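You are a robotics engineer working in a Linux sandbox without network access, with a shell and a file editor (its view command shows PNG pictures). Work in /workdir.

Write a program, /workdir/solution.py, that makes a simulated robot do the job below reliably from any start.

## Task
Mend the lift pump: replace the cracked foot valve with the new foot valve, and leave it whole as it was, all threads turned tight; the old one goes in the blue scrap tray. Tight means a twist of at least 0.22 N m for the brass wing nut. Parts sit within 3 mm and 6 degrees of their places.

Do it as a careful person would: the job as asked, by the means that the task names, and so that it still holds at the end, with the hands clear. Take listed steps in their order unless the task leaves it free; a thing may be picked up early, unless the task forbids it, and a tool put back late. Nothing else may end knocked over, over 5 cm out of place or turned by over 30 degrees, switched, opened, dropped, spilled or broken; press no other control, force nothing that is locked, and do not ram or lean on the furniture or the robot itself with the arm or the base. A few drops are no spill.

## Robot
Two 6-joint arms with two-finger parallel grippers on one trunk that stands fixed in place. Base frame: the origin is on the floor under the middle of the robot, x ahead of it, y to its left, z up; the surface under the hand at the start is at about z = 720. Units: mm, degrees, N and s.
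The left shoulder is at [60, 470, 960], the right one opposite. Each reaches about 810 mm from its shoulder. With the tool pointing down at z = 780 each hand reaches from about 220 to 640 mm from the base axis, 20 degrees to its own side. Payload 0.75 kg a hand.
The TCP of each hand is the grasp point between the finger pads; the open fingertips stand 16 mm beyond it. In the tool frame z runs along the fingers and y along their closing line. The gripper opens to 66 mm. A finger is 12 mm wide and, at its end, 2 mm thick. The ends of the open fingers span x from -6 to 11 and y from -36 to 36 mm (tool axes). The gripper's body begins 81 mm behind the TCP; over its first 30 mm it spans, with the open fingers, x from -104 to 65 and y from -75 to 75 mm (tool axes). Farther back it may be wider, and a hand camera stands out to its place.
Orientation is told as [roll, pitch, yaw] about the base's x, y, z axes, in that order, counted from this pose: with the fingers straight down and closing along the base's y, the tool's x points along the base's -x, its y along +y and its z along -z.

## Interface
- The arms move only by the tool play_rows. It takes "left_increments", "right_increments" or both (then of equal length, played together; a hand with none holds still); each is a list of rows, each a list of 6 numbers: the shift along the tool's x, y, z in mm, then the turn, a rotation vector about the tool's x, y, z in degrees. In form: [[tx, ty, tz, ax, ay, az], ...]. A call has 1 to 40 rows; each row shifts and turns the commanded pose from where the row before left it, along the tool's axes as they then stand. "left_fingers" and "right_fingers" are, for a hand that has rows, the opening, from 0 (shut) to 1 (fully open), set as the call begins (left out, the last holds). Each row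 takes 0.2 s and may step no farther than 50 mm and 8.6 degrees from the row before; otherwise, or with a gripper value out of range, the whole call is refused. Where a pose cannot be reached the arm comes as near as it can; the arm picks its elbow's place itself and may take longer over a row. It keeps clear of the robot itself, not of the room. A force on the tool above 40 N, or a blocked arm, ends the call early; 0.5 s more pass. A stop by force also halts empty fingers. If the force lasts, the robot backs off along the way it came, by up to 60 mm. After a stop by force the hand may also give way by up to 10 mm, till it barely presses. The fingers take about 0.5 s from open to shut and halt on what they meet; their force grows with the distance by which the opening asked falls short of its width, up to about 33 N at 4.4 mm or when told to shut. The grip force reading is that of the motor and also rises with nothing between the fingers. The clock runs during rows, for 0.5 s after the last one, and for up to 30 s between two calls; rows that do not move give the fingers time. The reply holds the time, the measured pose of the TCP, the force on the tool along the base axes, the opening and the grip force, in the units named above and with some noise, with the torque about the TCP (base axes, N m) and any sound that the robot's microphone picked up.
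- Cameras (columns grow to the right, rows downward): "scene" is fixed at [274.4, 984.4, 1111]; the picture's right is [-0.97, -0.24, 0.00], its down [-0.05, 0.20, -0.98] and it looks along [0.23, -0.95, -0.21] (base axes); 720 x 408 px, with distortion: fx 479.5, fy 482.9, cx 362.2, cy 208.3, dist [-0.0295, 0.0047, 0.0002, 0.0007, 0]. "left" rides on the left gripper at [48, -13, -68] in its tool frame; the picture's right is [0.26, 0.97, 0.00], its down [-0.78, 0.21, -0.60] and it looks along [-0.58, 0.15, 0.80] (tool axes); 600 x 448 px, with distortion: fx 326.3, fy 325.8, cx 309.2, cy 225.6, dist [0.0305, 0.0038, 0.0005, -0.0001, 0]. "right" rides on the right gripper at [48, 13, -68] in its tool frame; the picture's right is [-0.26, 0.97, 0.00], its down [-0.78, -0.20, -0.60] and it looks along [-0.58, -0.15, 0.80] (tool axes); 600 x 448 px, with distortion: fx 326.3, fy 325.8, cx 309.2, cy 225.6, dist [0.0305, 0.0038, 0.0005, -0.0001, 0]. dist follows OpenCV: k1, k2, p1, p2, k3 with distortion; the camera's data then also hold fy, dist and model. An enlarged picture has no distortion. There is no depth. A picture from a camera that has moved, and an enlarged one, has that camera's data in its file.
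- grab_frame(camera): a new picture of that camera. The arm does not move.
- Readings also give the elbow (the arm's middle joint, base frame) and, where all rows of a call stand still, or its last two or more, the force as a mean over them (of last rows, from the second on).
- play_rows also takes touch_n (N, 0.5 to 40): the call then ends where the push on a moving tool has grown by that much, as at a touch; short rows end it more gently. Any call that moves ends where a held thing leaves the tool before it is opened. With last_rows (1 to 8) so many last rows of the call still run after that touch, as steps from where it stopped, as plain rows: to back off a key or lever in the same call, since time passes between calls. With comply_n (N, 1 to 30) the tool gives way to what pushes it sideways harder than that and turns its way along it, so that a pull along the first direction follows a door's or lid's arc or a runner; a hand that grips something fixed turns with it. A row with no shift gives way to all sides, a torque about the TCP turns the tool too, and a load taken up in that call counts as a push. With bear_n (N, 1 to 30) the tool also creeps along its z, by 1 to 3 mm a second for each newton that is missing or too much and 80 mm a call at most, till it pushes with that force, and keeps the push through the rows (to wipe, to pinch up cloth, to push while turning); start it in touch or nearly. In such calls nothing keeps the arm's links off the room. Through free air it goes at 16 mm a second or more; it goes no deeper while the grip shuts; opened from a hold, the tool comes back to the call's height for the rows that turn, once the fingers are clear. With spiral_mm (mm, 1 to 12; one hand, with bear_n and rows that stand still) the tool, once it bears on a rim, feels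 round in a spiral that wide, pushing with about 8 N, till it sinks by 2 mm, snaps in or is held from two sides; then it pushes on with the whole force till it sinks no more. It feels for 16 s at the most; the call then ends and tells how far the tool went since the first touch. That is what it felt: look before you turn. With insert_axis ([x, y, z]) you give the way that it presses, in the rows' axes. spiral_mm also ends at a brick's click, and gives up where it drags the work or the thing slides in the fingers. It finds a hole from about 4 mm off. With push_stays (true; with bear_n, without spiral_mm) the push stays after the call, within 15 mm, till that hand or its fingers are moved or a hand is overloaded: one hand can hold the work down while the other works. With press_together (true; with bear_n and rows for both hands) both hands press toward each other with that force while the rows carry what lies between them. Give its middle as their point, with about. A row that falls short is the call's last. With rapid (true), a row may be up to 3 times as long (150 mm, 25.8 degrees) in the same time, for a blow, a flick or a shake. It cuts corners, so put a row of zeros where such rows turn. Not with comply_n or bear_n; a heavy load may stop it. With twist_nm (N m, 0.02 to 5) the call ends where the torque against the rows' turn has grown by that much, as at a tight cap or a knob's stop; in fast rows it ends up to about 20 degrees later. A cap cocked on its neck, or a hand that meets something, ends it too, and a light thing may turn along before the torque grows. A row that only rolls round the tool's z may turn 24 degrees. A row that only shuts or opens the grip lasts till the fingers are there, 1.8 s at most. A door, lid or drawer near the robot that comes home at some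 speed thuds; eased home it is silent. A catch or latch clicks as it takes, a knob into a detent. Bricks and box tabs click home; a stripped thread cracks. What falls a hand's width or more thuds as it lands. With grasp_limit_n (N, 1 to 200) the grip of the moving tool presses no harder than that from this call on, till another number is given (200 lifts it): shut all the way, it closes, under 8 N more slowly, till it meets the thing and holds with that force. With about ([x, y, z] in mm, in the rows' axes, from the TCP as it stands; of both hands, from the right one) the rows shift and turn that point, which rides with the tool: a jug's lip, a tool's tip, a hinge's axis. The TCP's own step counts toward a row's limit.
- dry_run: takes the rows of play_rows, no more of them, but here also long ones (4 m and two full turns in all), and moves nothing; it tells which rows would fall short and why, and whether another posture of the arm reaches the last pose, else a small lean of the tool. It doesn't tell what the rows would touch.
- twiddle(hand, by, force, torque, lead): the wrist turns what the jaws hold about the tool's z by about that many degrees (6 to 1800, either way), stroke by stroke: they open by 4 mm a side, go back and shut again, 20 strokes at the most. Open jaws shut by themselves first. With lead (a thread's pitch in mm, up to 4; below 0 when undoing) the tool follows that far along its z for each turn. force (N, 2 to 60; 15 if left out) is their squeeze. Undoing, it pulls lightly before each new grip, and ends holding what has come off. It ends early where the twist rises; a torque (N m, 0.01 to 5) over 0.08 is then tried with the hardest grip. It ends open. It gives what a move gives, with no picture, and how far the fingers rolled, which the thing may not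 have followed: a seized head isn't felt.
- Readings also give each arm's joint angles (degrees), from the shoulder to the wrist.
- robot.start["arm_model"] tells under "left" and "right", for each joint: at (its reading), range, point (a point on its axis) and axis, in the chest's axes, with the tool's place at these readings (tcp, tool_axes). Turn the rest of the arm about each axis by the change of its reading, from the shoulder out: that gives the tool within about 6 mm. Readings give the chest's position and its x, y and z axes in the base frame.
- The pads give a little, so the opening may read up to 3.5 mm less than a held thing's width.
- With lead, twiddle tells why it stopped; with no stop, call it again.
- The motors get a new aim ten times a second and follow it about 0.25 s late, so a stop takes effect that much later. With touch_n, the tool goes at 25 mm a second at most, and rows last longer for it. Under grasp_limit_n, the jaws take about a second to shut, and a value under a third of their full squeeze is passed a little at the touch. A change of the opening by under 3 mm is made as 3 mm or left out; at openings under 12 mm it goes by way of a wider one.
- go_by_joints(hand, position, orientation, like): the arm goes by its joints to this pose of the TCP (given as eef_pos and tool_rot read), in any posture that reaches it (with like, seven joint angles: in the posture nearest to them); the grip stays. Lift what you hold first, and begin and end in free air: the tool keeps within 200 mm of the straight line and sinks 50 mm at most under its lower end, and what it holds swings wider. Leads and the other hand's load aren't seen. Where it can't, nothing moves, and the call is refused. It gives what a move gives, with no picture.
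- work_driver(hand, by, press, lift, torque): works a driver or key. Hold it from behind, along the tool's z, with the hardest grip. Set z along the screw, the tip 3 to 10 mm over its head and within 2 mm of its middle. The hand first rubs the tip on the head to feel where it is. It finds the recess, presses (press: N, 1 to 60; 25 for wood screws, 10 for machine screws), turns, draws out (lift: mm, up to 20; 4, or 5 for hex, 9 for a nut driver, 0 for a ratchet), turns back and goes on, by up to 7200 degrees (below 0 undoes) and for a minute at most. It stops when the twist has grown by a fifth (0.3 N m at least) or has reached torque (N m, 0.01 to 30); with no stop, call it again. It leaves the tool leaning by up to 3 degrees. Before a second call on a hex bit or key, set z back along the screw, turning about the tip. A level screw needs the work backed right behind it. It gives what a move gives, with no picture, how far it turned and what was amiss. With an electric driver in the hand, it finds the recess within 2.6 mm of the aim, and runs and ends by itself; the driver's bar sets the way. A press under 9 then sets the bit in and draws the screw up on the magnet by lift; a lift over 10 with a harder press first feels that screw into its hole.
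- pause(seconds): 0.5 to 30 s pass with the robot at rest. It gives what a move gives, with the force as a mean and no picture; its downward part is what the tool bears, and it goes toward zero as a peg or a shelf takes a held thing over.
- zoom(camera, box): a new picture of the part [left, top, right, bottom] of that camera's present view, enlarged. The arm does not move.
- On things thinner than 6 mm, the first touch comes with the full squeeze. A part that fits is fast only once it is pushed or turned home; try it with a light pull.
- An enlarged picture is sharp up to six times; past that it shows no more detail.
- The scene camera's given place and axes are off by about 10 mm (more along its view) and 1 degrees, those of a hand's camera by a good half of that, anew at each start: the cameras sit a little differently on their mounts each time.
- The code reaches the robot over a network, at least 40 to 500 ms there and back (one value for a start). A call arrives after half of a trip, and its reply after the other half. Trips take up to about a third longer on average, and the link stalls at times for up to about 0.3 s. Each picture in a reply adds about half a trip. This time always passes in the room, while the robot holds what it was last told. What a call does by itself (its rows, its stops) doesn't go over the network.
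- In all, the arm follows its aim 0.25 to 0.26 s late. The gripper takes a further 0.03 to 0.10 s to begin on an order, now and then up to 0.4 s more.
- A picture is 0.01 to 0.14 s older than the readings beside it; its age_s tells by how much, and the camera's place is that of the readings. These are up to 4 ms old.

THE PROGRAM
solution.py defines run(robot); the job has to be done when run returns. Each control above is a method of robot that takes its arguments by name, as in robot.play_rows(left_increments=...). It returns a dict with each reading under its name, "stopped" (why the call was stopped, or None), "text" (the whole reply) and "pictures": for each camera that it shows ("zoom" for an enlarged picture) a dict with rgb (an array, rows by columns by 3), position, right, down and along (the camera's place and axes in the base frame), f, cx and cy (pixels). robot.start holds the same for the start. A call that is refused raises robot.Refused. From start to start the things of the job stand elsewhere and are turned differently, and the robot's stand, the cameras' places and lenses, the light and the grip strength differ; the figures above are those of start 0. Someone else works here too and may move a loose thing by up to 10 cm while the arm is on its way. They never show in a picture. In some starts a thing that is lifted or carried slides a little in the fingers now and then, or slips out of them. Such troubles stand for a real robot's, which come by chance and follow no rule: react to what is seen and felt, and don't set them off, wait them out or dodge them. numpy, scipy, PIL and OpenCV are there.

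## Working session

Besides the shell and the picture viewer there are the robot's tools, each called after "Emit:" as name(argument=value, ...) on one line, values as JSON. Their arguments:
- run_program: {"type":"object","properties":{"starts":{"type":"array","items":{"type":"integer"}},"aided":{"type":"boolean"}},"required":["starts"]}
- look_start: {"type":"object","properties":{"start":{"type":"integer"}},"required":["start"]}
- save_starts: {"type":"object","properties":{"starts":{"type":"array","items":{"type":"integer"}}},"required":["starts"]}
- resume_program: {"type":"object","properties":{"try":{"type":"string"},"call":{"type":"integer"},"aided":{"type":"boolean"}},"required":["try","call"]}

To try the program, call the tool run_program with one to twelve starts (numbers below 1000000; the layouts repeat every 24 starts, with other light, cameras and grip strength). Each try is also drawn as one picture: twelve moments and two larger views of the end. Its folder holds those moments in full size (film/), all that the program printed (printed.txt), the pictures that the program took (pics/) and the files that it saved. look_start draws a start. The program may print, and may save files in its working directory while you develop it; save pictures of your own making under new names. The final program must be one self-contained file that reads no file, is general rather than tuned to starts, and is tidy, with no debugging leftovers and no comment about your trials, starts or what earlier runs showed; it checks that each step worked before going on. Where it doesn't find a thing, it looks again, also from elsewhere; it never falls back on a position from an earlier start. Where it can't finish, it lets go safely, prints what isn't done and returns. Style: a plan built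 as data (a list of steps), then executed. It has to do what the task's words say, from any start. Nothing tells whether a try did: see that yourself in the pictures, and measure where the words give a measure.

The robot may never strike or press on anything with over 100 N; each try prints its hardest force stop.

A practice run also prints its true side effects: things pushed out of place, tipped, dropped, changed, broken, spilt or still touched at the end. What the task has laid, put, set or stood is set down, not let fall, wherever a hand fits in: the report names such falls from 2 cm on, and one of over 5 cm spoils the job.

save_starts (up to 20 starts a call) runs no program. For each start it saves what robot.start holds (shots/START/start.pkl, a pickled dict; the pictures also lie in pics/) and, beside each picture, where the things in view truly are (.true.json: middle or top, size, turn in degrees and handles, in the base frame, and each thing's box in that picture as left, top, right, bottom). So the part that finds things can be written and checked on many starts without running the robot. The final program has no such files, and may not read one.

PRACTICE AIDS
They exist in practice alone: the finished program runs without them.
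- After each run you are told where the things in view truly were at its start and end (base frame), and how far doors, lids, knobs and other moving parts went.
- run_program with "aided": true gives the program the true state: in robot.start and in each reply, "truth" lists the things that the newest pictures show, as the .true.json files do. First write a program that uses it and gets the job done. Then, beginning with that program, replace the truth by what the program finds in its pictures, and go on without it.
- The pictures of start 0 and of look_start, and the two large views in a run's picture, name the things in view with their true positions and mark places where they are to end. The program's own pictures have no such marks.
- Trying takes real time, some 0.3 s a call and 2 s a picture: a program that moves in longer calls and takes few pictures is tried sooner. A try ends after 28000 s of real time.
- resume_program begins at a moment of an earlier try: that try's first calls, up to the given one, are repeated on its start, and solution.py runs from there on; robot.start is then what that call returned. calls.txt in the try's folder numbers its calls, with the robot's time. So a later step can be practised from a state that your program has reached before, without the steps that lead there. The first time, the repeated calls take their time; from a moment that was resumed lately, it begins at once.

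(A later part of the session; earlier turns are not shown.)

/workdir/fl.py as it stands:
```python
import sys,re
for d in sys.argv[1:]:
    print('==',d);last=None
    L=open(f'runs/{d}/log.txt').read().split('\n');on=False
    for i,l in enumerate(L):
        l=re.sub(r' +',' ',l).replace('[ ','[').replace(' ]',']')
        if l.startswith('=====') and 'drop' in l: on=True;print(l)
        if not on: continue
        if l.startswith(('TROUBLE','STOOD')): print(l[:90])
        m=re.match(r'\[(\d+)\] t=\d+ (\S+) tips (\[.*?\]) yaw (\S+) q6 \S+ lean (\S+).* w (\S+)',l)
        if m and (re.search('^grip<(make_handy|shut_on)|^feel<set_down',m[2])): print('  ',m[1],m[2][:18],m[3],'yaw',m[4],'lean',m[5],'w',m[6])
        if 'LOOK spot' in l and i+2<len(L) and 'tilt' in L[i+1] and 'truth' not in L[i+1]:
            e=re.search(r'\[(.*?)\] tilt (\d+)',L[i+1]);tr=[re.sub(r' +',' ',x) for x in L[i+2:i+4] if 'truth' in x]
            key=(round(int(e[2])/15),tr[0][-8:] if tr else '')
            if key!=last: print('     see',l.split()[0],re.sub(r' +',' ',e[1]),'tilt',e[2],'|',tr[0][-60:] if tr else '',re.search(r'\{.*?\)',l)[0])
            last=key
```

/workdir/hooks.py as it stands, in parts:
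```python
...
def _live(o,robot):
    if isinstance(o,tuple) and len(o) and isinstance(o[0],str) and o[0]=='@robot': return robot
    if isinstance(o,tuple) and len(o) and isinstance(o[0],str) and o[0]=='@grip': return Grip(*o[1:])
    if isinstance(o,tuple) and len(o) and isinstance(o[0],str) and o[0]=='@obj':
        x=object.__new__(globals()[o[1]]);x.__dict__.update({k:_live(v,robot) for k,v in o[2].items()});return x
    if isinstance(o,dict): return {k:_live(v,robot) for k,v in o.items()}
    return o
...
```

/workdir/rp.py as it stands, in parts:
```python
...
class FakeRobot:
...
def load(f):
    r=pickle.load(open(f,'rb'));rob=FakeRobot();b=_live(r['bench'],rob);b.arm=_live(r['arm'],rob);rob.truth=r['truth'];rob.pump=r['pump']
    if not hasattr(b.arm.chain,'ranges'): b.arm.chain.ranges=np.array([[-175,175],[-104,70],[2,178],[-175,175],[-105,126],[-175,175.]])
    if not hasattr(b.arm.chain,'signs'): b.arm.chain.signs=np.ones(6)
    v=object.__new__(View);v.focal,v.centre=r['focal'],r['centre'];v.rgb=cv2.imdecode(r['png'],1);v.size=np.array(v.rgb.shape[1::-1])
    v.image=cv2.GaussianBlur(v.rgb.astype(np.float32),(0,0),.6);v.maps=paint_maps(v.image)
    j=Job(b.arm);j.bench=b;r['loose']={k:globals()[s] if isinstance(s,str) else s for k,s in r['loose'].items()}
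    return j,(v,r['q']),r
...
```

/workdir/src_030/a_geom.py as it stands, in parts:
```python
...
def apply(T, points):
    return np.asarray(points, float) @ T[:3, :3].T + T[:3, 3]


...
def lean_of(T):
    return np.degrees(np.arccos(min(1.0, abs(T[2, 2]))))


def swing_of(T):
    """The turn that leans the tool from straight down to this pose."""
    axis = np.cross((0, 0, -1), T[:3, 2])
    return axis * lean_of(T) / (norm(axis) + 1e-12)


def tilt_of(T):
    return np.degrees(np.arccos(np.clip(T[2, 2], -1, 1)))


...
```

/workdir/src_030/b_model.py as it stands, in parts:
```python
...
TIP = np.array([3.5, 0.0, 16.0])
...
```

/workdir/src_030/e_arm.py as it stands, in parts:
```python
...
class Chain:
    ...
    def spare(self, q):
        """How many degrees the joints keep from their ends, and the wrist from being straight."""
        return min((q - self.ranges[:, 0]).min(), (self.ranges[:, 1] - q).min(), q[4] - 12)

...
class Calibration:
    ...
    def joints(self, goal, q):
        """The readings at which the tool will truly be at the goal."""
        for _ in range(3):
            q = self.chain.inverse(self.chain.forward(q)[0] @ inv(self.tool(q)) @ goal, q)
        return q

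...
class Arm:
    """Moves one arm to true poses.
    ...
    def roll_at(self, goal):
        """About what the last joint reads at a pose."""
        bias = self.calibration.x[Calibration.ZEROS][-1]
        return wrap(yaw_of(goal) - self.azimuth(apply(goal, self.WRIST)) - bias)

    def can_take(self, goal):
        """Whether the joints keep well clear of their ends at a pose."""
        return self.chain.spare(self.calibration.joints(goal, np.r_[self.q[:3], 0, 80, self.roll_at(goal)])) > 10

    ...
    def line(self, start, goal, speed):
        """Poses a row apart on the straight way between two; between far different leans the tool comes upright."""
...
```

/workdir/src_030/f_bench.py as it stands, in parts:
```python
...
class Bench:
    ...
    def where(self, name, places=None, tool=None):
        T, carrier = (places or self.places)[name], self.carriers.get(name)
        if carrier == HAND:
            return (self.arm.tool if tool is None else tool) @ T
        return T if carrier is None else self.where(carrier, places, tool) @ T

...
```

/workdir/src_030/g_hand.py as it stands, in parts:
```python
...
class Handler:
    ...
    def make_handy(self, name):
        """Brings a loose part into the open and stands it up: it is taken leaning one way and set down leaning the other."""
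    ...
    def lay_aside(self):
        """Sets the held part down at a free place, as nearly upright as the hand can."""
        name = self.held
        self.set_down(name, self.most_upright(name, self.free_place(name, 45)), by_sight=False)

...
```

```bash
cd /workdir && cat rp.py; cat ed.py; python fl.py 030_start5 | cut -c1-170 | tail -40; ls runs/030_start5/ck_fail* runs/030_start21/ck_fail*
```

```text
# offline replay helpers
import sys,glob,pickle
src=open('/workdir/solution.py').read();exec(src)
RECORD=False
class FakeRobot:
    n=0;truth={};pump=None
def load(f):
    r=pickle.load(open(f,'rb'));rob=FakeRobot();b=_live(r['bench'],rob);b.arm=_live(r['arm'],rob);rob.truth=r['truth'];rob.pump=r['pump']
    if not hasattr(b.arm.chain,'ranges'): b.arm.chain.ranges=np.array([[-175,175],[-104,70],[2,178],[-175,175],[-105,126],[-175,175.]])
    if not hasattr(b.arm.chain,'signs'): b.arm.chain.signs=np.ones(6)
    v=object.__new__(View);v.focal,v.centre=r['focal'],r['centre'];v.rgb=cv2.imdecode(r['png'],1);v.size=np.array(v.rgb.shape[1::-1])
    v.image=cv2.GaussianBlur(v.rgb.astype(np.float32),(0,0),.6);v.maps=paint_maps(v.image)
    j=Job(b.arm);j.bench=b;r['loose']={k:globals()[s] if isinstance(s,str) else s for k,s in r['loose'].items()}
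    return j,(v,r['q']),r
Bench.look=_look;Bench.fit=_fit
def sub(path, old, new):
    s=open(path).read()
    assert s.count(old)==1, (path, old, s.count(old))
    open(path,'w').write(s.replace(old,new))
def between(path, a, b, new):
    s=open(path).read()
    assert s.count(a)==1, (path,a,s.count(a))
    i=s.index(a); j=s.index(b,i) if b else len(s)
    open(path,'w').write(s[:i]+new+s[j:])
== 030_start5
===== 6 drop left nut -110 73 102 -5 real 526
     see [174] -38.15 180. 0. 75.8  tilt 0 | truth brass wing nut [-37. 179.] z [ 0. 25.] yaw 75.0 tilt 0 {'left nut': (90, 70)
   179 grip<shut_on<reach [-36.41 181.19 5.47] yaw 166 lean 0.0 w 17.9
TROUBLE 6 Slip('dev drop')
     see [188] -96.65 90.56 9.4 96.87 tilt 90 | uth brass wing nut [-98. 103.] z [-7. 25.] yaw -82.0 tilt 90 {'left nut': (53, 46)
   200 grip<make_handy<pa [-95.47 108.88 2.53] yaw 97 lean 16.8 w 41.0
TROUBLE 6 Slip('a part slipped out of the fingers')
     see [206] -91.3 80.23 0. 36.6  tilt 0 | ruth brass wing nut [-90. 80.] z [ 0. 25.] yaw -143.0 tilt 0 {'left nut': (93, 68)
TROUBLE 6 Trouble('the joints cannot go that way')
   220 grip<make_handy<pa [-86.43 82.48 4.03] yaw -172 lean 42.1 w 16.8
TROUBLE 6 Trouble('the joints cannot go that way')
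TROUBLE 6 Trouble('the joints cannot go that way')
TROUBLE 6 Trouble('the joints cannot go that way')
runs/030_start21/ck_fail10_0.pkl
runs/030_start21/ck_fail10_1.pkl
runs/030_start21/ck_fail10_2.pkl
runs/030_start21/ck_fail10_3.pkl
runs/030_start21/ck_fail10_4.pkl
runs/030_start21/ck_fail10_5.pkl
runs/030_start21/ck_fail6_0.pkl
runs/030_start21/ck_fail7_0.pkl
runs/030_start21/ck_fail8_0.pkl
runs/030_start21/ck_fail8_1.pkl
runs/030_start21/ck_fail9_0.pkl
runs/030_start5/ck_fail6_0.pkl
runs/030_start5/ck_fail6_1.pkl
runs/030_start5/ck_fail6_2.pkl
runs/030_start5/ck_fail6_3.pkl
runs/030_start5/ck_fail6_4.pkl
runs/030_start5/ck_fail6_5.pkl
```

```bash
cd /workdir && cat >> rp.py <<'EOF'
def loadck(f):
    d,n,scene,pump=pickle.load(open(f,'rb'));job=_live(d,FakeRobot());job.bench.arm=job.arm;return job
EOF
cat > z3.py <<'EOF'
from rp import *
from rp import _live
def path(self,goals,speed):
    path=[self.q]
    for start,goal in zip([self.tool,*goals],goals):
        for b in self.line(start,goal,speed): path.append(self.calibration.joints(b,path[-1]))
        print('   goal',apply(goal,TIP),'lean',round(lean_of(goal)),'swing',swing_of(goal),'q',path[-1],'spare',round(self.chain.spare(path[-1])),'can',self.can_take(goal),'roll_at',round(self.roll_at(goal)))
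    w=min(path,key=self.chain.spare);print('   worst',w,len(path));raise SystemError
Arm.path=path
for f in ('030_start5/ck_fail6_2','030_start5/ck_fail6_3','030_start5/ck_fail6_5','030_start21/ck_fail10_1','030_start21/ck_fail10_2','030_start21/ck_fail10_4'):
    j=loadck(f'runs/{f}.pkl');print(f,j.held,j.arm.q,j.bench.where('left nut')[:3,3],tilt_of(j.bench.where('left nut')))
    try: j.lay_aside() if j.held else j.make_handy('left nut')
    except SystemError: pass
EOF
python z3.py
```

```text
030_start5/ck_fail6_2 None [ -3.03  20.45 121.84  19.08  41.64  71.9 ] [-91.39  80.17   0.  ] 8.537736462515939e-07
   goal [-103.86  108.82   73.01] lean 16 swing [-15.57   0.3    0.  ] q [ -3.02  18.14 121.54  17.99  44.06  73.4 ] spare 32 can True roll_at 90
   goal [-120.94   76.83   77.94] lean 42 swing [  4.71 -41.73   0.  ] q [  26.31   11.15  153.33 -138.65   29.34  -19.08] spare 17 can True roll_at -150
   goal [-120.94   76.83   46.28] lean 42 swing [  4.71 -41.73   0.  ] q [  26.27   20.46  152.61 -147.53   35.85   -8.58] spare 24 can True roll_at -150
   worst [ 19.1    7.34 145.44 -81.04  10.06 -58.07] 51
030_start5/ck_fail6_3 left nut [  21.52   23.07  145.82 -147.4    32.02  -12.2 ] [-92.7   83.94  35.07] 0.5247984524410196
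   goal [-85.61  84.97  72.29] lean 42 swing [  5.85 -41.18   0.  ] q [  21.55   15.2   146.55 -139.01   26.6   -21.79] spare 15 can True roll_at -153
   goal [-63.55 213.85  72.39] lean 42 swing [-36.37  21.     0.  ] q [-21.98  45.57  81.    19.31  89.27  26.94] spare 24 can True roll_at 35
   goal [-63.55 213.85  42.39] lean 42 swing [-36.37  21.     0.  ] q [-21.98  49.28  80.46  19.35  86.37  25.67] spare 21 can True roll_at 35
   worst [ 12.88  12.25 138.39 -61.16   7.94 -86.37] 71
030_start5/ck_fail6_5 left nut [  21.06   15.09  146.79 -140.41   26.22  -20.32] [-93.62  84.7   65.46] 1.0474395577285291
   goal [-86.51  85.83  71.74] lean 41 swing [  5.43 -40.99   0.  ] q [  21.06   15.09  146.79 -140.41   26.22  -20.32] spare 14 can True roll_at -154
   goal [-63.55 213.85  71.89] lean 42 swing [-36.37  21.     0.  ] q [-21.98  45.63  81.    19.31  89.22  26.92] spare 24 can True roll_at 35
   goal [-63.55 213.85  42.39] lean 42 swing [-36.37  21.     0.  ] q [-21.98  49.28  80.46  19.35  86.37  25.67] spare 21 can True roll_at 35
   worst [ 13.35  12.2  139.6  -80.15   7.44 -69.04] 69
030_start21/ck_fail10_1 left nut [ -21.75   28.25  131.33  119.49   28.35 -154.4 ] [-68.62 258.71  39.49] 89.79908741893058
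   goal [-79.43 261.8   43.07] lean 42 swing [-11.89 -40.63  -0.  ] q [ -21.75   26.72  131.56  117.38   27.72 -151.99] spare 16 can True roll_at -39
   goal [-56.38 221.32  47.71] lean 42 swing [ 14.36 -39.47   0.  ] q [   4.05   26.63  131.46 -138.23   23.06  -21.42] spare 11 can True roll_at -156
   goal [-56.38 221.32  47.71] lean 42 swing [ 14.36 -39.47   0.  ] q [   4.05   26.63  131.46 -138.23   23.06  -21.42] spare 11 can True roll_at -156
   worst [ -5.54  23.74 126.39 -39.18   0.67 -73.9 ] 28
030_start21/ck_fail10_2 left nut [ -21.18   25.41  131.85  115.28   27.01 -149.41] [-69.36 254.48  52.41] 89.49268132890472
   goal [-80.18 257.63  48.52] lean 42 swing [-12.23 -40.21  -0.  ] q [ -21.18   25.41  131.85  115.28   27.01 -149.41] spare 15 can True roll_at -39
   goal [-56.38 221.32  53.2 ] lean 42 swing [ 14.36 -39.47   0.  ] q [   4.05   25.52  131.6  -136.69   22.34  -23.11] spare 10 can True roll_at -156
   goal [-56.38 221.32  47.71] lean 42 swing [ 14.36 -39.47   0.  ] q [   4.05   26.63  131.46 -138.23   23.06  -21.42] spare 11 can True roll_at -156
   worst [ -4.38  22.8  126.53 -48.35   1.79 -70.99] 28
030_start21/ck_fail10_4 left nut [ -20.19   19.71  132.8   105.7    25.03 -138.41] [-71.99 246.25  78.64] 89.09420425812445
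   goal [-82.79 249.52  74.83] lean 42 swing [-12.89 -39.59  -0.  ] q [ -20.19   19.71  132.8   105.7    25.03 -138.41] spare 13 can True roll_at -38
   goal [-56.38 221.32  79.56] lean 42 swing [ 14.36 -39.47   0.  ] q [   4.04   20.29  131.96 -127.28   19.09  -33.2 ] spare 7 can False roll_at -156
   goal [-56.38 221.32  47.71] lean 42 swing [ 14.36 -39.47   0.  ] q [   4.05   26.63  131.46 -138.23   23.06  -21.42] spare 11 can True roll_at -156
   worst [ -2.28  18.25 127.25 -48.57   5.46 -82.55] 29
```

```bash
cd /workdir && cat src/c_view.py src/d_find.py
```

```text
# ---------------------------------------------------------------- pictures

def paint_maps(image):
    """How much each pixel looks like each paint, after taking out the colour cast."""
    log, light = np.log(image + 6), image.mean(2)
    rg, gb = log[..., 0] - log[..., 1], log[..., 1] - log[..., 2]
    pale = (light > np.percentile(light, 60)) & (np.abs(rg) < 0.35) & (np.abs(gb) < 0.35)
    if pale.sum() > 200:
        rg, gb = rg - np.median(rg[pale]), gb - np.median(gb[pale])
    light = light / np.percentile(light, 85)
    grey = ramp(np.hypot(rg, gb), 0.3, 0.16)
    maps = np.zeros((10, *light.shape), np.float32)
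    maps[GREEN] = ramp(rg, -0.12, -0.35) * ramp(gb, -0.12, 0.02)
    maps[BLUE] = ramp(gb, -0.15, -0.4) * ramp(rg, -0.05, -0.25)
    maps[RED] = ramp(rg - gb, 0.3, 0.6) * ramp(rg, 0.25, 0.6)
    maps[BRASS] = ramp(gb, 0.2, 0.5) * ramp(gb - rg, 0.1, 0.35) * ramp(rg, -0.1, 0.05)
    maps[WOOD] = ramp(rg, 0.12, 0.35) * ramp(rg - gb, 0.6, 0.35) * ramp(rg - gb, -0.3, -0.1)
    maps[LEATHER] = ramp(rg, 0.12, 0.3) * ramp(gb, 0.12, 0.35)
    maps[DARK] = grey * ramp(light, 0.55, 0.4)
    maps[PAPER] = grey * ramp(light, 0.4, 0.6)
    maps[STEEL] = 0.3 * grey
    maps[NONE] = 0.4 * grey * ramp(light, 0.45, 0.7)
    return maps


class View:
    """A picture without distortion, its paint maps and the camera pose that came with it."""

    def __init__(self, picture):
        self.focal = np.array([picture["f"], picture.get("fy", picture["f"])], float)
        self.centre = np.array([picture["cx"], picture["cy"]], float)
        self.rgb = np.ascontiguousarray(picture["rgb"])
        self.size = np.array(self.rgb.shape[1::-1])
        if picture.get("dist") is not None:
            K = np.vstack([np.c_[np.diag(self.focal), self.centre], [0, 0, 1]])
            grid = cv2.initUndistortRectifyMap(K, np.array(picture["dist"], float), None, K,
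                                               self.rgb.shape[1::-1], cv2.CV_32FC1)
            self.rgb = cv2.remap(self.rgb, *grid, cv2.INTER_CUBIC, borderMode=cv2.BORDER_REPLICATE)
        axes = np.array([picture["right"], picture["down"], picture["along"]], float).T
        self.given = pose(picture["position"], Rot.from_matrix(axes).as_rotvec(degrees=True))
        self.image = cv2.GaussianBlur(self.rgb.astype(np.float32), (0, 0), 0.6)
        self.maps = paint_maps(self.image)

    def project(self, points):
        return points[..., :2] / np.maximum(points[..., 2:], 1) * self.focal + self.centre

    def rays(self, pixels):
        rays = np.c_[(pixels - self.centre) / self.focal, np.ones(len(pixels))]
        return rays / norm(rays)[:, None]

    def inside(self, pixels, margin=5):
        return np.all((pixels > margin) & (pixels < self.size - 1 - margin), -1)


def sample(image, pixels):
    pixels = pixels.astype(np.float32)
    return cv2.remap(image, pixels[..., 0], pixels[..., 1], cv2.INTER_LINEAR, borderMode=cv2.BORDER_REPLICATE)


class Outline:
    """Points along the lines where the first `traced` bodies should show a change of paint."""

    def __init__(self, view, bodies, traced, spacing=4.0):
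        found = [np.zeros((0, 7))]
        for i, (hulls, T) in enumerate(bodies[:traced]):
            eye = inv(T)[:3, 3]
            for h in hulls:
                if not h.traced:
                    continue
                a, b = h.points[h.outline(eye).T]
                length = norm(view.project(apply(T, a)) - view.project(apply(T, b))).clip(1e-6, 1500) / spacing
                run = np.r_[0, np.cumsum(length)]
                at = np.arange(0.5, run[-1])
                k = np.searchsorted(run, at) - 1
                along = (b - a)[k]
                found.append(np.c_[a[k] + along * ((at - run[k]) / length[k])[:, None],
                                   along / norm(along)[:, None], np.full(len(k), i)])
        found = np.vstack(found)
        self.points, self.who = found[:, :3], found[:, 6].astype(int)
        seen = self.placed(bodies)
        pixels = view.project(seen)
        across = (view.project(self.placed(bodies, 0.1 * found[:, 3:6])) - pixels)[:, ::-1] * [1, -1]
        across /= norm(across)[:, None] + 1e-9
        k = np.nonzero((seen[:, 2] > 15) & view.inside(pixels))[0]
        probes = np.vstack([pixels[k] + d * across[k] for d in (0, -0.4, 0.4, -2, 2)])
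        depth, paint, _ = (a.reshape(5, -1) for a in cast(bodies, view.rays(probes)))
        far = norm(seen[k])
        clear = ((depth[0] > far - 0.6) & (depth[1:3].min(0) < far + 4)
                 & (paint[1] != paint[2]) & (paint[1] == paint[3]) & (paint[2] == paint[4]))
        k = k[clear]
        self.points, self.who, self.pixels, self.across = self.points[k], self.who[k], pixels[k], across[k]
        self.before, self.after = paint[1][clear], paint[2][clear]
        self.view, self.targets, self.matched = view, self.pixels, np.zeros(len(k), bool)

    def placed(self, bodies, offset=0.0):
        T = np.array([T for _, T in bodies])[self.who]
        return np.einsum("nij,nj->ni", T[:, :3, :3], self.points + offset) + T[:, :3, 3]

    def match(self, reach):
        """Seeks, across each line, the place where the picture shows the expected change."""
        t = np.arange(-reach - 3, reach + 3.01, 0.5)
        path = self.pixels[:, None] + t[None, :, None] * self.across[:, None]
        likeness = np.zeros(path.shape[:2], np.float32)
        for paint in set(self.before) | set(self.after):
            sign = (self.before == paint) * 1.0 - (self.after == paint)
            likeness += sign[:, None] * sample(self.view.maps[paint], path)
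        n = len(t) - 12
        change = sum(likeness[:, 6 - j:6 - j + n] - likeness[:, 6 + j:6 + j + n] for j in range(2, 7)) / 5
        colour = sample(self.view.image, path)
        step = norm(colour[:, 7:7 + n] - colour[:, 5:5 + n])
        peak = np.zeros(step.shape, bool)
        peak[:, 1:-1] = (step[:, 1:-1] >= step[:, :-2]) & (step[:, 1:-1] > step[:, 2:])
        merit = peak * change.clip(0, 1) * np.sqrt(step) * np.exp(-0.5 * (t[6:-6] / reach) ** 2)
        i, j = np.arange(len(step)), merit.argmax(1).clip(1, n - 2)
        left, top, right = step[i, j - 1], step[i, j], step[i, j + 1]
        offset = t[6 + j] + 0.25 * np.clip((left - right) / np.minimum(left - 2 * top + right, -1e-3), -1, 1)
        self.targets = self.pixels + offset[:, None] * self.across
        self.matched = peak[i, j] & (change[i, j] > 0.25) & (top > 4)

    def misses(self, bodies):
        return np.sum((self.view.project(self.placed(bodies)) - self.targets) * self.across, 1)


class Fit:
    """Moves bodies till their outlines lie on the picture's.

    place(x) gives the bodies for the unknowns x, which are scaled so that each is 0 +- 1 beforehand.
    """

    def __init__(self, view, place, traced, x, reaches):
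        self.x, self.cov = np.array(x, float), np.eye(len(x))
        for reach in reaches:
            self.outline = line = Outline(view, place(self.x), traced, 4.0 if reach < 10 else 6.0)
            if len(line.who) < 8:
                break
            line.match(reach)
            miss = line.misses(place(self.x))
            J = np.array([line.misses(place(self.x + d)) - miss for d in np.eye(len(x)) * 1e-3]).T * 1e3
            move = np.zeros(len(x))
            for scale in reach * np.array([0.6, 0.45, 0.35, 0.25]):
                weight = line.matched / (1 + ((miss + J @ move) / scale) ** 2) / max(1.5, scale) ** 2
                self.cov = np.linalg.inv(J.T @ (J * weight[:, None]) + np.eye(len(x)))
                move = -self.cov @ (J.T @ (weight * miss) + self.x)
            self.x = self.x + move
        self.bodies = place(self.x)
        self.hits = line.matched & (np.abs(line.misses(self.bodies)) < 1.3)

    def count(self, bodies=None):
        """How many points of these bodies were looked for, and how many were found."""
        own = np.ones(len(self.hits), bool) if bodies is None else np.isin(self.outline.who, bodies)
        return int(own.sum()), int(self.hits[own].sum())

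    def share(self, bodies=None):
        sought, found = self.count(bodies)
        return found / (sought + 5)

    def merit(self, bodies=None):
        sought, found = self.count(bodies)
        return found - 0.6 * (sought - found)

    def shows(self, bodies=None):
        return self.count(bodies)[1] >= 15 and self.share(bodies) > 0.45


# ---------------------------------------------------------------- finding things in a picture

def dots(r, z, paint, weight, n=8):
    return [(*point, paint, weight / n) for point in ring(r, z, n=n)]


# Where, about a thing's axis, its paints should (+) and should not (-) show, however it is turned.
MARKS = {
    "pump": [*(d for z in (50, 80, 110, 140) for d in dots(12, z, GREEN, 0.25, 4)), *dots(6, 197, RED, 0.6, 4),
             *dots(56, 20, WOOD, 0.7, 12), *dots(130, 90, GREEN, -0.7), *dots(130, 0, WOOD, -0.4)],
    "barrel": [*dots(20, 112, GREEN, 0.6), *dots(10, 50, GREEN, 0.4), *dots(90, 112, GREEN, -1)],
    "new valve": [*dots(4, 20, BRASS, 0.5), *dots(16, 10, LEATHER, 0.7), *dots(16, 10, WOOD, -0.3),
                  *dots(42, 4, LEATHER, -1, 12), *dots(42, 4, WOOD, 0.7, 12)],
    "old valve": [*dots(4, 20, GREEN, 0.5), *dots(16, 10, DARK, 0.7), *dots(42, 4, DARK, -1, 12)],
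    "nut": [*dots(6, 9, BRASS, 1), *dots(22, 4, LEATHER, -0.6, 12), *dots(22, 4, WOOD, 0.5, 12), *dots(34, 9, BRASS, -1, 12)],
    "knob": [*dots(8, 22, RED, 1), *dots(38, 22, RED, -1, 12)],
    "tray": [*dots(20, 15, BLUE, 0.4), *dots(42, 15, BLUE, 0.6), *dots(100, 15, BLUE, -1, 12)],
}

# How a loose part can rest: the headings worth trying when it stands, and its tilts and spins when it has fallen.
HEADINGS = {"barrel": range(0, 360, 30), "valve": [0], "nut": range(0, 180, 30), "knob": [0], "tray": range(0, 180, 30)}
FALLS = {"knob": [(73, 0), (90, 0), (180, 0)], "valve": [(133, 0), (180, 0)],
         "nut": [(44, 90), (90, 19), (90, -19), (121, 0), (180, 0)]}


def kind_of(name):
    return name.split()[-1]


def middle_of(name, T):
    return apply(T, (0, 0, BOUNDS[name].middle[2]))


def resting(name, T, place):
    """A part's pose, shifted so that its middle is over a place and its lowest point is at that height."""
    return shifted(T, np.subtract(place, (*middle_of(name, T)[:2], apply(T, SKINS[name])[:, 2].min())))


def rests(name, place):
    """Poses that a part may have at a place."""
    kind = kind_of(name)
    turns = [upright(0, 0, 0, heading) @ pose(turn=(0, tilt, 0)) @ upright(0, 0, 0, spin)
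             for tilt, spin in [(0, 0), *FALLS.get(kind, ())]
             for heading in (range(0, 360, 36) if tilt % 180 else HEADINGS[kind])]
    return [resting(name, T, place) for T in turns]


def stands(T):
    return tilt_of(T) < 25


def spots(view, camera, marks, middle, reach, step, shown=1.0):
    """The three places on the table, best first, where the colours of the shown pixels suit the marks."""
    run = np.arange(-reach, reach + 1, step)
    x, y = np.meshgrid(middle[0] + run, middle[1] + run)
    seen = apply(inv(camera), np.stack([x, y, 0 * x], -1))
    score, maps = np.zeros(x.shape, np.float32), view.maps * shown
    for *offset, paint, weight in marks:
        pixels = view.project(seen + np.array(offset) @ camera[:3, :3]).clip(-9, 2000)
        score += weight * sample(maps[paint], pixels) * view.inside(pixels, 0)
    score = cv2.GaussianBlur(score, (0, 0), 1.0)
    peaks = np.argwhere((score >= cv2.dilate(score, np.ones((9, 9)))) & (score > 0.2))
    return [(x[i, j], y[i, j]) for i, j in sorted(peaks, key=lambda p: -score[p[0], p[1]])[:3]]


def narrowing(view, distance, error):
    """How far, round by round, to seek edges that are at first off by about this many mm."""
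    first = float(np.clip(error * view.focal[0] / distance, 4, 40))
    return [*np.geomspace(first, 2.5, 2 + int(np.log(first / 2.5) / 0.4)), 2]


def find_mount(views, nominal):
    """Where the camera sits on the hand, and how surely, from the fingers' outline at several openings."""
    mount, root = nominal, np.diag([5, 5, 9, 0.45, 0.45, 0.45])
    starts = [np.array([x, 0, z, 0, 0, 0]) for x in (0, -1.3, 1.3) for z in (0, -1.2, 1.2)]
    for view, opening in views:
        def place(x):
            return finger_bodies(mount @ nudge(root @ x), opening)

        fit = max((Fit(view, place, 2, x, narrowing(view, 80, 9)) for x in starts), key=lambda f: f.count()[1])
        if fit.share() > 0.6:
            mount, root, starts = mount @ nudge(root @ fit.x), root @ np.linalg.cholesky(fit.cov), starts[:1]
    return (mount, root @ root.T) if len(starts) == 1 else None


WHOLE_PUMP = ["base", "barrel", "head", "knob"]


def find_pump(view, camera, doubt, middle, reach, yaws):
    """The best fit of the whole pump to a picture whose camera is off by about `doubt`, or None."""
    best, spread = None, np.r_[doubt, 15, 15, 15]
    for x0, y0 in spots(view, camera, MARKS["pump"], middle, reach, 6):
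        reaches = narrowing(view, norm(camera[:3, 3] - (x0, y0, 80)), 24)
        for yaw in yaws:
            def pump(x, start=upright(x0, y0, 0, yaw)):
                return start @ upright(*(x * spread)[6:8], 0, x[8] * spread[8])

            def place(x):
                T = inv(camera @ nudge(x[:6] * spread[:6])) @ pump(x)
                return [(SHAPES[name], T @ SEATS[name]) for name in WHOLE_PUMP]

            fit = Fit(view, place, len(WHOLE_PUMP), np.zeros(9), reaches)
            fit.pump, fit.camera = pump(fit.x), camera @ nudge(fit.x[:6] * spread[:6])
            if fit.count()[1] > 50 and (best is None or fit.share() > best.share()):
                best = fit
        if best and best.share() > 0.6:
            break
    return best if best and best.share() > 0.45 else None
```

```bash
cd /workdir && for f in $(ls runs/0{25,26,27,28,29,30}_*/log.txt); do grep -n "play_rows: .*left the tool" $f | cut -d: -f1 | while read n; do echo "== $f $(head -$n $f | grep ===== | tail -1)"; head -$n $f | grep "^\[[0-9]*\] t=" | tail -2 | sed -E 's/ +/ /g; s/lag \[[^]]*\]//; s/F \[.*Tz [^ ]*//' | cut -c1-130;  sed -n ${n}p $f | cut -c1-50; tail -n +$n $f | grep "^\[[0-9]*\] t=" | head -1 | sed -E 's/ +/ /g; s/lag \[[^]]*\]//; s/F \[.*Tz [^ ]*//' | cut -c1-130; done; done
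```

```text
== runs/025_start3/log.txt ===== 2 pull the knob off real 40
[25] t=58 feel<close_in<take tips [ 3.16 -2.57 192.48] yaw -60 q6 -33 lean 0.1   w 60.0
[26] t=59 grip<shut_on<take<pull_knob tips [ 3.14 -2.33 192. ] yaw -60 q6 -33 lean 0.1   w 34.2
   [27] play_rows: stopped in row 7 (left hand): t
[27] t=62 feel<pull_knob<take_off tips [ 5.17 -1.04 228.67] yaw -60 q6 -33 lean 0.7   w 0.0 stopped in row 7 (left hand): the held
== runs/026_start3/log.txt ===== 12 start the right wing nut real 1473
[482] t=993 settle<adjust<line_up tips [ -1.99 -55.18 172.54] yaw 39 q6 89 lean 17.9   w 17.5
[483] t=996 settle<adjust<line_up tips [ -3.27 -54.49 171.01] yaw 39 q6 88 lean 17.5   w 17.5
   [485] play_rows: heard: thud | stopped in row 4
[487] t=1000 bear<relax<back_off<recover tips [ -4.52 -56.78 165.43] yaw 39 q6 88 lean 17.1   w 0.0
== runs/028_start31/log.txt ===== 4 push the plunger down real 117
[49] t=105 bear<lower_plunger<dev_run tips [ -0.74 -2.03 184.34] yaw 76 q6 1 lean 12.1   w 9.2
[50] t=106 bear<lower_plunger<dev_run tips [ -1.61 -5.36 177.01] yaw 76 q6 1 lean 11.2   w 9.2
   [51] play_rows: stopped in row 3 (right hand): 
[53] t=109 bear<relax<back_off<recover tips [ -2.33 -14.66 165.23] yaw 76 q6 1 lean 9.5   w 0.0
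== runs/028_start7/log.txt ===== 5 unscrew the left wing nut real 208
[363] t=758 feel<close_in<grip_nut tips [ 0.69 52.86 164.41] yaw -91 q6 168 lean 17.5   w 33.8
[364] t=759 grip<shut_on<grip_nut<unscrew tips [ 0.26 52.95 164.3 ] yaw -91 q6 168 lean 17.5   w 17.8
   [365] play_rows: stopped in row 1 (right hand):
[369] t=765 bear<relax<back_off<recover tips [ 0.46 49.25 168.86] yaw -94 q6 171 lean 17.7   w 0.0
== runs/028_start7/log.txt ===== 5 unscrew the left wing nut real 208
[363] t=758 feel<close_in<grip_nut tips [ 0.69 52.86 164.41] yaw -91 q6 168 lean 17.5   w 33.8
[364] t=759 grip<shut_on<grip_nut<unscrew tips [ 0.26 52.95 164.3 ] yaw -91 q6 168 lean 17.5   w 17.8
   [367] play_rows: stopped in row 1 (right hand):
[369] t=765 bear<relax<back_off<recover tips [ 0.46 49.25 168.86] yaw -94 q6 171 lean 17.7   w 0.0
== runs/029_start20/log.txt ===== 6 drop left nut -110 -53 68 -24 real 482
[179] t=354 feel<close_in<make_handy tips [-83.9 -62.48 1.02] yaw -178 q6 -119 lean 11.7   w 58.7
[180] t=356 grip<make_handy<park<step tips [-82.75 -63.64 1.03] yaw -178 q6 -119 lean 11.8   w 40.7
   [181] play_rows: stopped in row 4 (left hand): 
[183] t=359 bear<relax<back_off<recover tips [-83.98 -61.93 28.59] yaw -178 q6 -122 lean 11.6   w 7.6
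== runs/029_start21/log.txt ===== 6 drop left nut -110 67 168 -5 real 568
[207] t=363 move<travel<set_down tips [-58.6 213.23 46.39] yaw 139 q6 44 lean 42.6   w 41.6
[208] t=364 move<set_down<lay_aside tips [-55.94 217.68 21.3 ] yaw 140 q6 37 lean 42.4   w 41.6
   [209] play_rows: stopped in row 5 (left hand): 
[211] t=368 bear<relax<back_off<recover tips [-54.58 217.74 6.52] yaw 140 q6 34 lean 42.4   w 17.5
== runs/029_start21/log.txt ===== 7 drop left nut -3 112 190 0 real 690
[245] t=459 move<travel<set_down tips [-60.36 219.81 43.49] yaw 140 q6 44 lean 41.8   w 41.6
[246] t=460 move<set_down<lay_aside tips [-57.95 220.91 18.65] yaw 140 q6 37 lean 42.0   w 41.6
   [247] play_rows: stopped in row 5 (left hand): 
[249] t=464 bear<relax<back_off<recover tips [-56.81 221.75 4.54] yaw 140 q6 34 lean 42.1   w 17.8
== runs/029_start31/log.txt ===== 5 unscrew the left wing nut real 224
[246] t=494 bear<comes_off<unscrew<take_off tips [ -0.56 56.6 183. ] yaw -112 q6 171 lean 19.5   w 16.7
[247] t=496 feel<comes_off<unscrew tips [ -2.07 50.52 193.94] yaw -112 q6 171 lean 18.6   w 16.7
   [250] play_rows: heard: thud | stopped in row 8
[252] t=502 bear<relax<back_off<recover tips [-27.78 -61.76 223.7 ] yaw -118 q6 165 lean 8.5   w 0.0
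== runs/029_start4/log.txt ===== 3 pull the knob off real 65
[27] t=61 feel<close_in<reach_for tips [ -0.97 3.91 192.64] yaw 105 q6 127 lean 0.3   w 60.1
[28] t=62 grip<shut_on<reach_for<pull_off tips [ -1.02 3.89 192.34] yaw 105 q6 127 lean 0.3   w 34.3
   [29] play_rows: stopped in row 8 (left hand): t
[31] t=66 bear<relax<back_off<recover tips [ 0.39 4.52 229.57] yaw 106 q6 127 lean 1.0   w 0.0
== runs/029_start5/log.txt ===== 6 drop left nut -110 73 102 -5 real 502
[194] t=354 move<travel<set_down tips [-55.6 223.33 48.92] yaw 40 q6 160 lean 47.4   w 41.7
[195] t=356 move<set_down<lay_aside tips [-53.38 222.04 25.39] yaw 40 q6 166 lean 47.8   w 41.7
   [196] play_rows: stopped in row 5 (left hand): 
[198] t=359 bear<relax<back_off<recover tips [-49.77 219.34 11.5 ] yaw 40 q6 169 lean 47.9   w 10.1
== runs/029_start55/log.txt ===== 5 unscrew the left wing nut real 239
[168] t=368 feel<touch_up<close_in tips [ 1.26 52.34 164.65] yaw 44 q6 -34 lean 17.9   w 33.6
[169] t=370 grip<shut_on<grip_nut<unscrew tips [ 0.68 53.04 164.95] yaw 44 q6 -34 lean 18.0   w 18.4
   [170] play_rows: stopped in row 7 (right hand):
[172] t=374 bear<relax<back_off<recover tips [ 5.27 54.15 171.75] yaw -162 q6 120 lean 18.6   w 0.0
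== runs/029_start55/log.txt ===== 9 seat the new valve real 1147
[415] t=848 grip<shut_on<reach_for<pick_up tips [-181.68 -14.96 13.2 ] yaw 124 q6 33 lean 6.3   w 20.7
[416] t=850 move<pick_up<fit_in tips [-182.48 -14.22 39.4 ] yaw 124 q6 33 lean 6.3   w 20.7
   [418] play_rows: stops so far: 1, the hardest a
[420] t=854 bear<relax<back_off<recover tips [-185.97 -15.84 180.36] yaw 124 q6 32 lean 6.5   w 0.0
== runs/029_start7/log.txt ===== 5 unscrew the left wing nut real 236
[183] t=437 feel<touch_up<close_in tips [ -1.94 53.27 167.27] yaw 45 q6 -33 lean 17.8   w 33.8
[184] t=439 grip<shut_on<grip_nut<unscrew tips [ -0.07 52. 166.91] yaw 45 q6 -33 lean 17.6   w 18.3
   [185] play_rows: stopped in row 9 (right hand):
[187] t=444 bear<relax<back_off<recover tips [ -2.62 52.47 175.25] yaw -138 q6 144 lean 18.4   w 0.0
== runs/030_start21/log.txt ===== 8 drop left nut -150 40 84 -19 real 882
[350] t=822 move<travel<set_down tips [-59.88 225.04 46.7 ] yaw 140 q6 46 lean 41.7   w 41.2
[351] t=824 move<set_down<lay_aside tips [-56.4 223.24 24.39] yaw 140 q6 39 lean 41.9   w 41.2
   [352] play_rows: stops so far: 3, the hardest a
[354] t=827 bear<relax<back_off<recover tips [-50.62 224.06 12.34] yaw 140 q6 36 lean 42.3   w 4.0
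== runs/030_start5/log.txt ===== 6 drop left nut -110 73 102 -5 real 526
[199] t=363 feel<touch_up<close_in tips [-98.7 108.28 2.71] yaw 97 q6 63 lean 17.1   w 58.1
[200] t=364 grip<make_handy<park<step tips [-95.47 108.88 2.53] yaw 97 q6 64 lean 16.8   w 41.0
   [201] play_rows: stopped in row 3 (left hand): 
[203] t=368 bear<relax<back_off<recover tips [-100.68 109.68 20.07] yaw 96 q6 67 lean 16.1   w 0.0
== runs/030_start55/log.txt ===== 3 pull the knob off real 76
[25] t=58 feel<touch_up<close_in tips [ 0.03 2.01 192.82] yaw 75 q6 -1 lean 15.6   w 59.8
[26] t=60 grip<shut_on<reach_for<pull_off tips [ 0.07 2.1 192.82] yaw 75 q6 -1 lean 15.6   w 34.3
   [27] play_rows: stopped in row 7 (right hand): 
[29] t=64 bear<relax<back_off<recover tips [ 2.95 3.58 228.91] yaw 75 q6 -1 lean 16.4   w 0.0
== runs/030_start55/log.txt ===== 5 unscrew the left wing nut real 278
[206] t=426 feel<touch_up<close_in tips [ -0.56 48.98 157.82] yaw 44 q6 -34 lean 16.3   w 33.8
[207] t=427 grip<shut_on<grip_nut<unscrew tips [ -4.02 49.81 157.82] yaw 45 q6 -34 lean 16.4   w 17.5
   [208] play_rows: stopped in row 9 (right hand):
[210] t=431 bear<relax<back_off<recover tips [ 12.21 51.22 168.15] yaw -118 q6 165 lean 18.3   w 0.0
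== runs/030_start7/log.txt ===== 11 start the left wing nut real 1703
[549] t=1251 bear<insert<start_nut<dev_run tips [ 0.09 50.94 165.18] yaw 90 q6 16 lean 20.8   w 17.8
[551] t=1254 roll<turn<start_nut<dev_run tips [-14.9 65.31 167.63] yaw -88 q6 -163 lean 23.8   w 12.6
   [552] play_rows: stopped in row 1 (right hand):
[554] t=1258 bear<relax<back_off<recover tips [ -9.34 60.11 177.09] yaw -89 q6 -164 lean 22.8   w 0.0ls: cannot access 'runs/027_*/log.txt': No such file or directory
```

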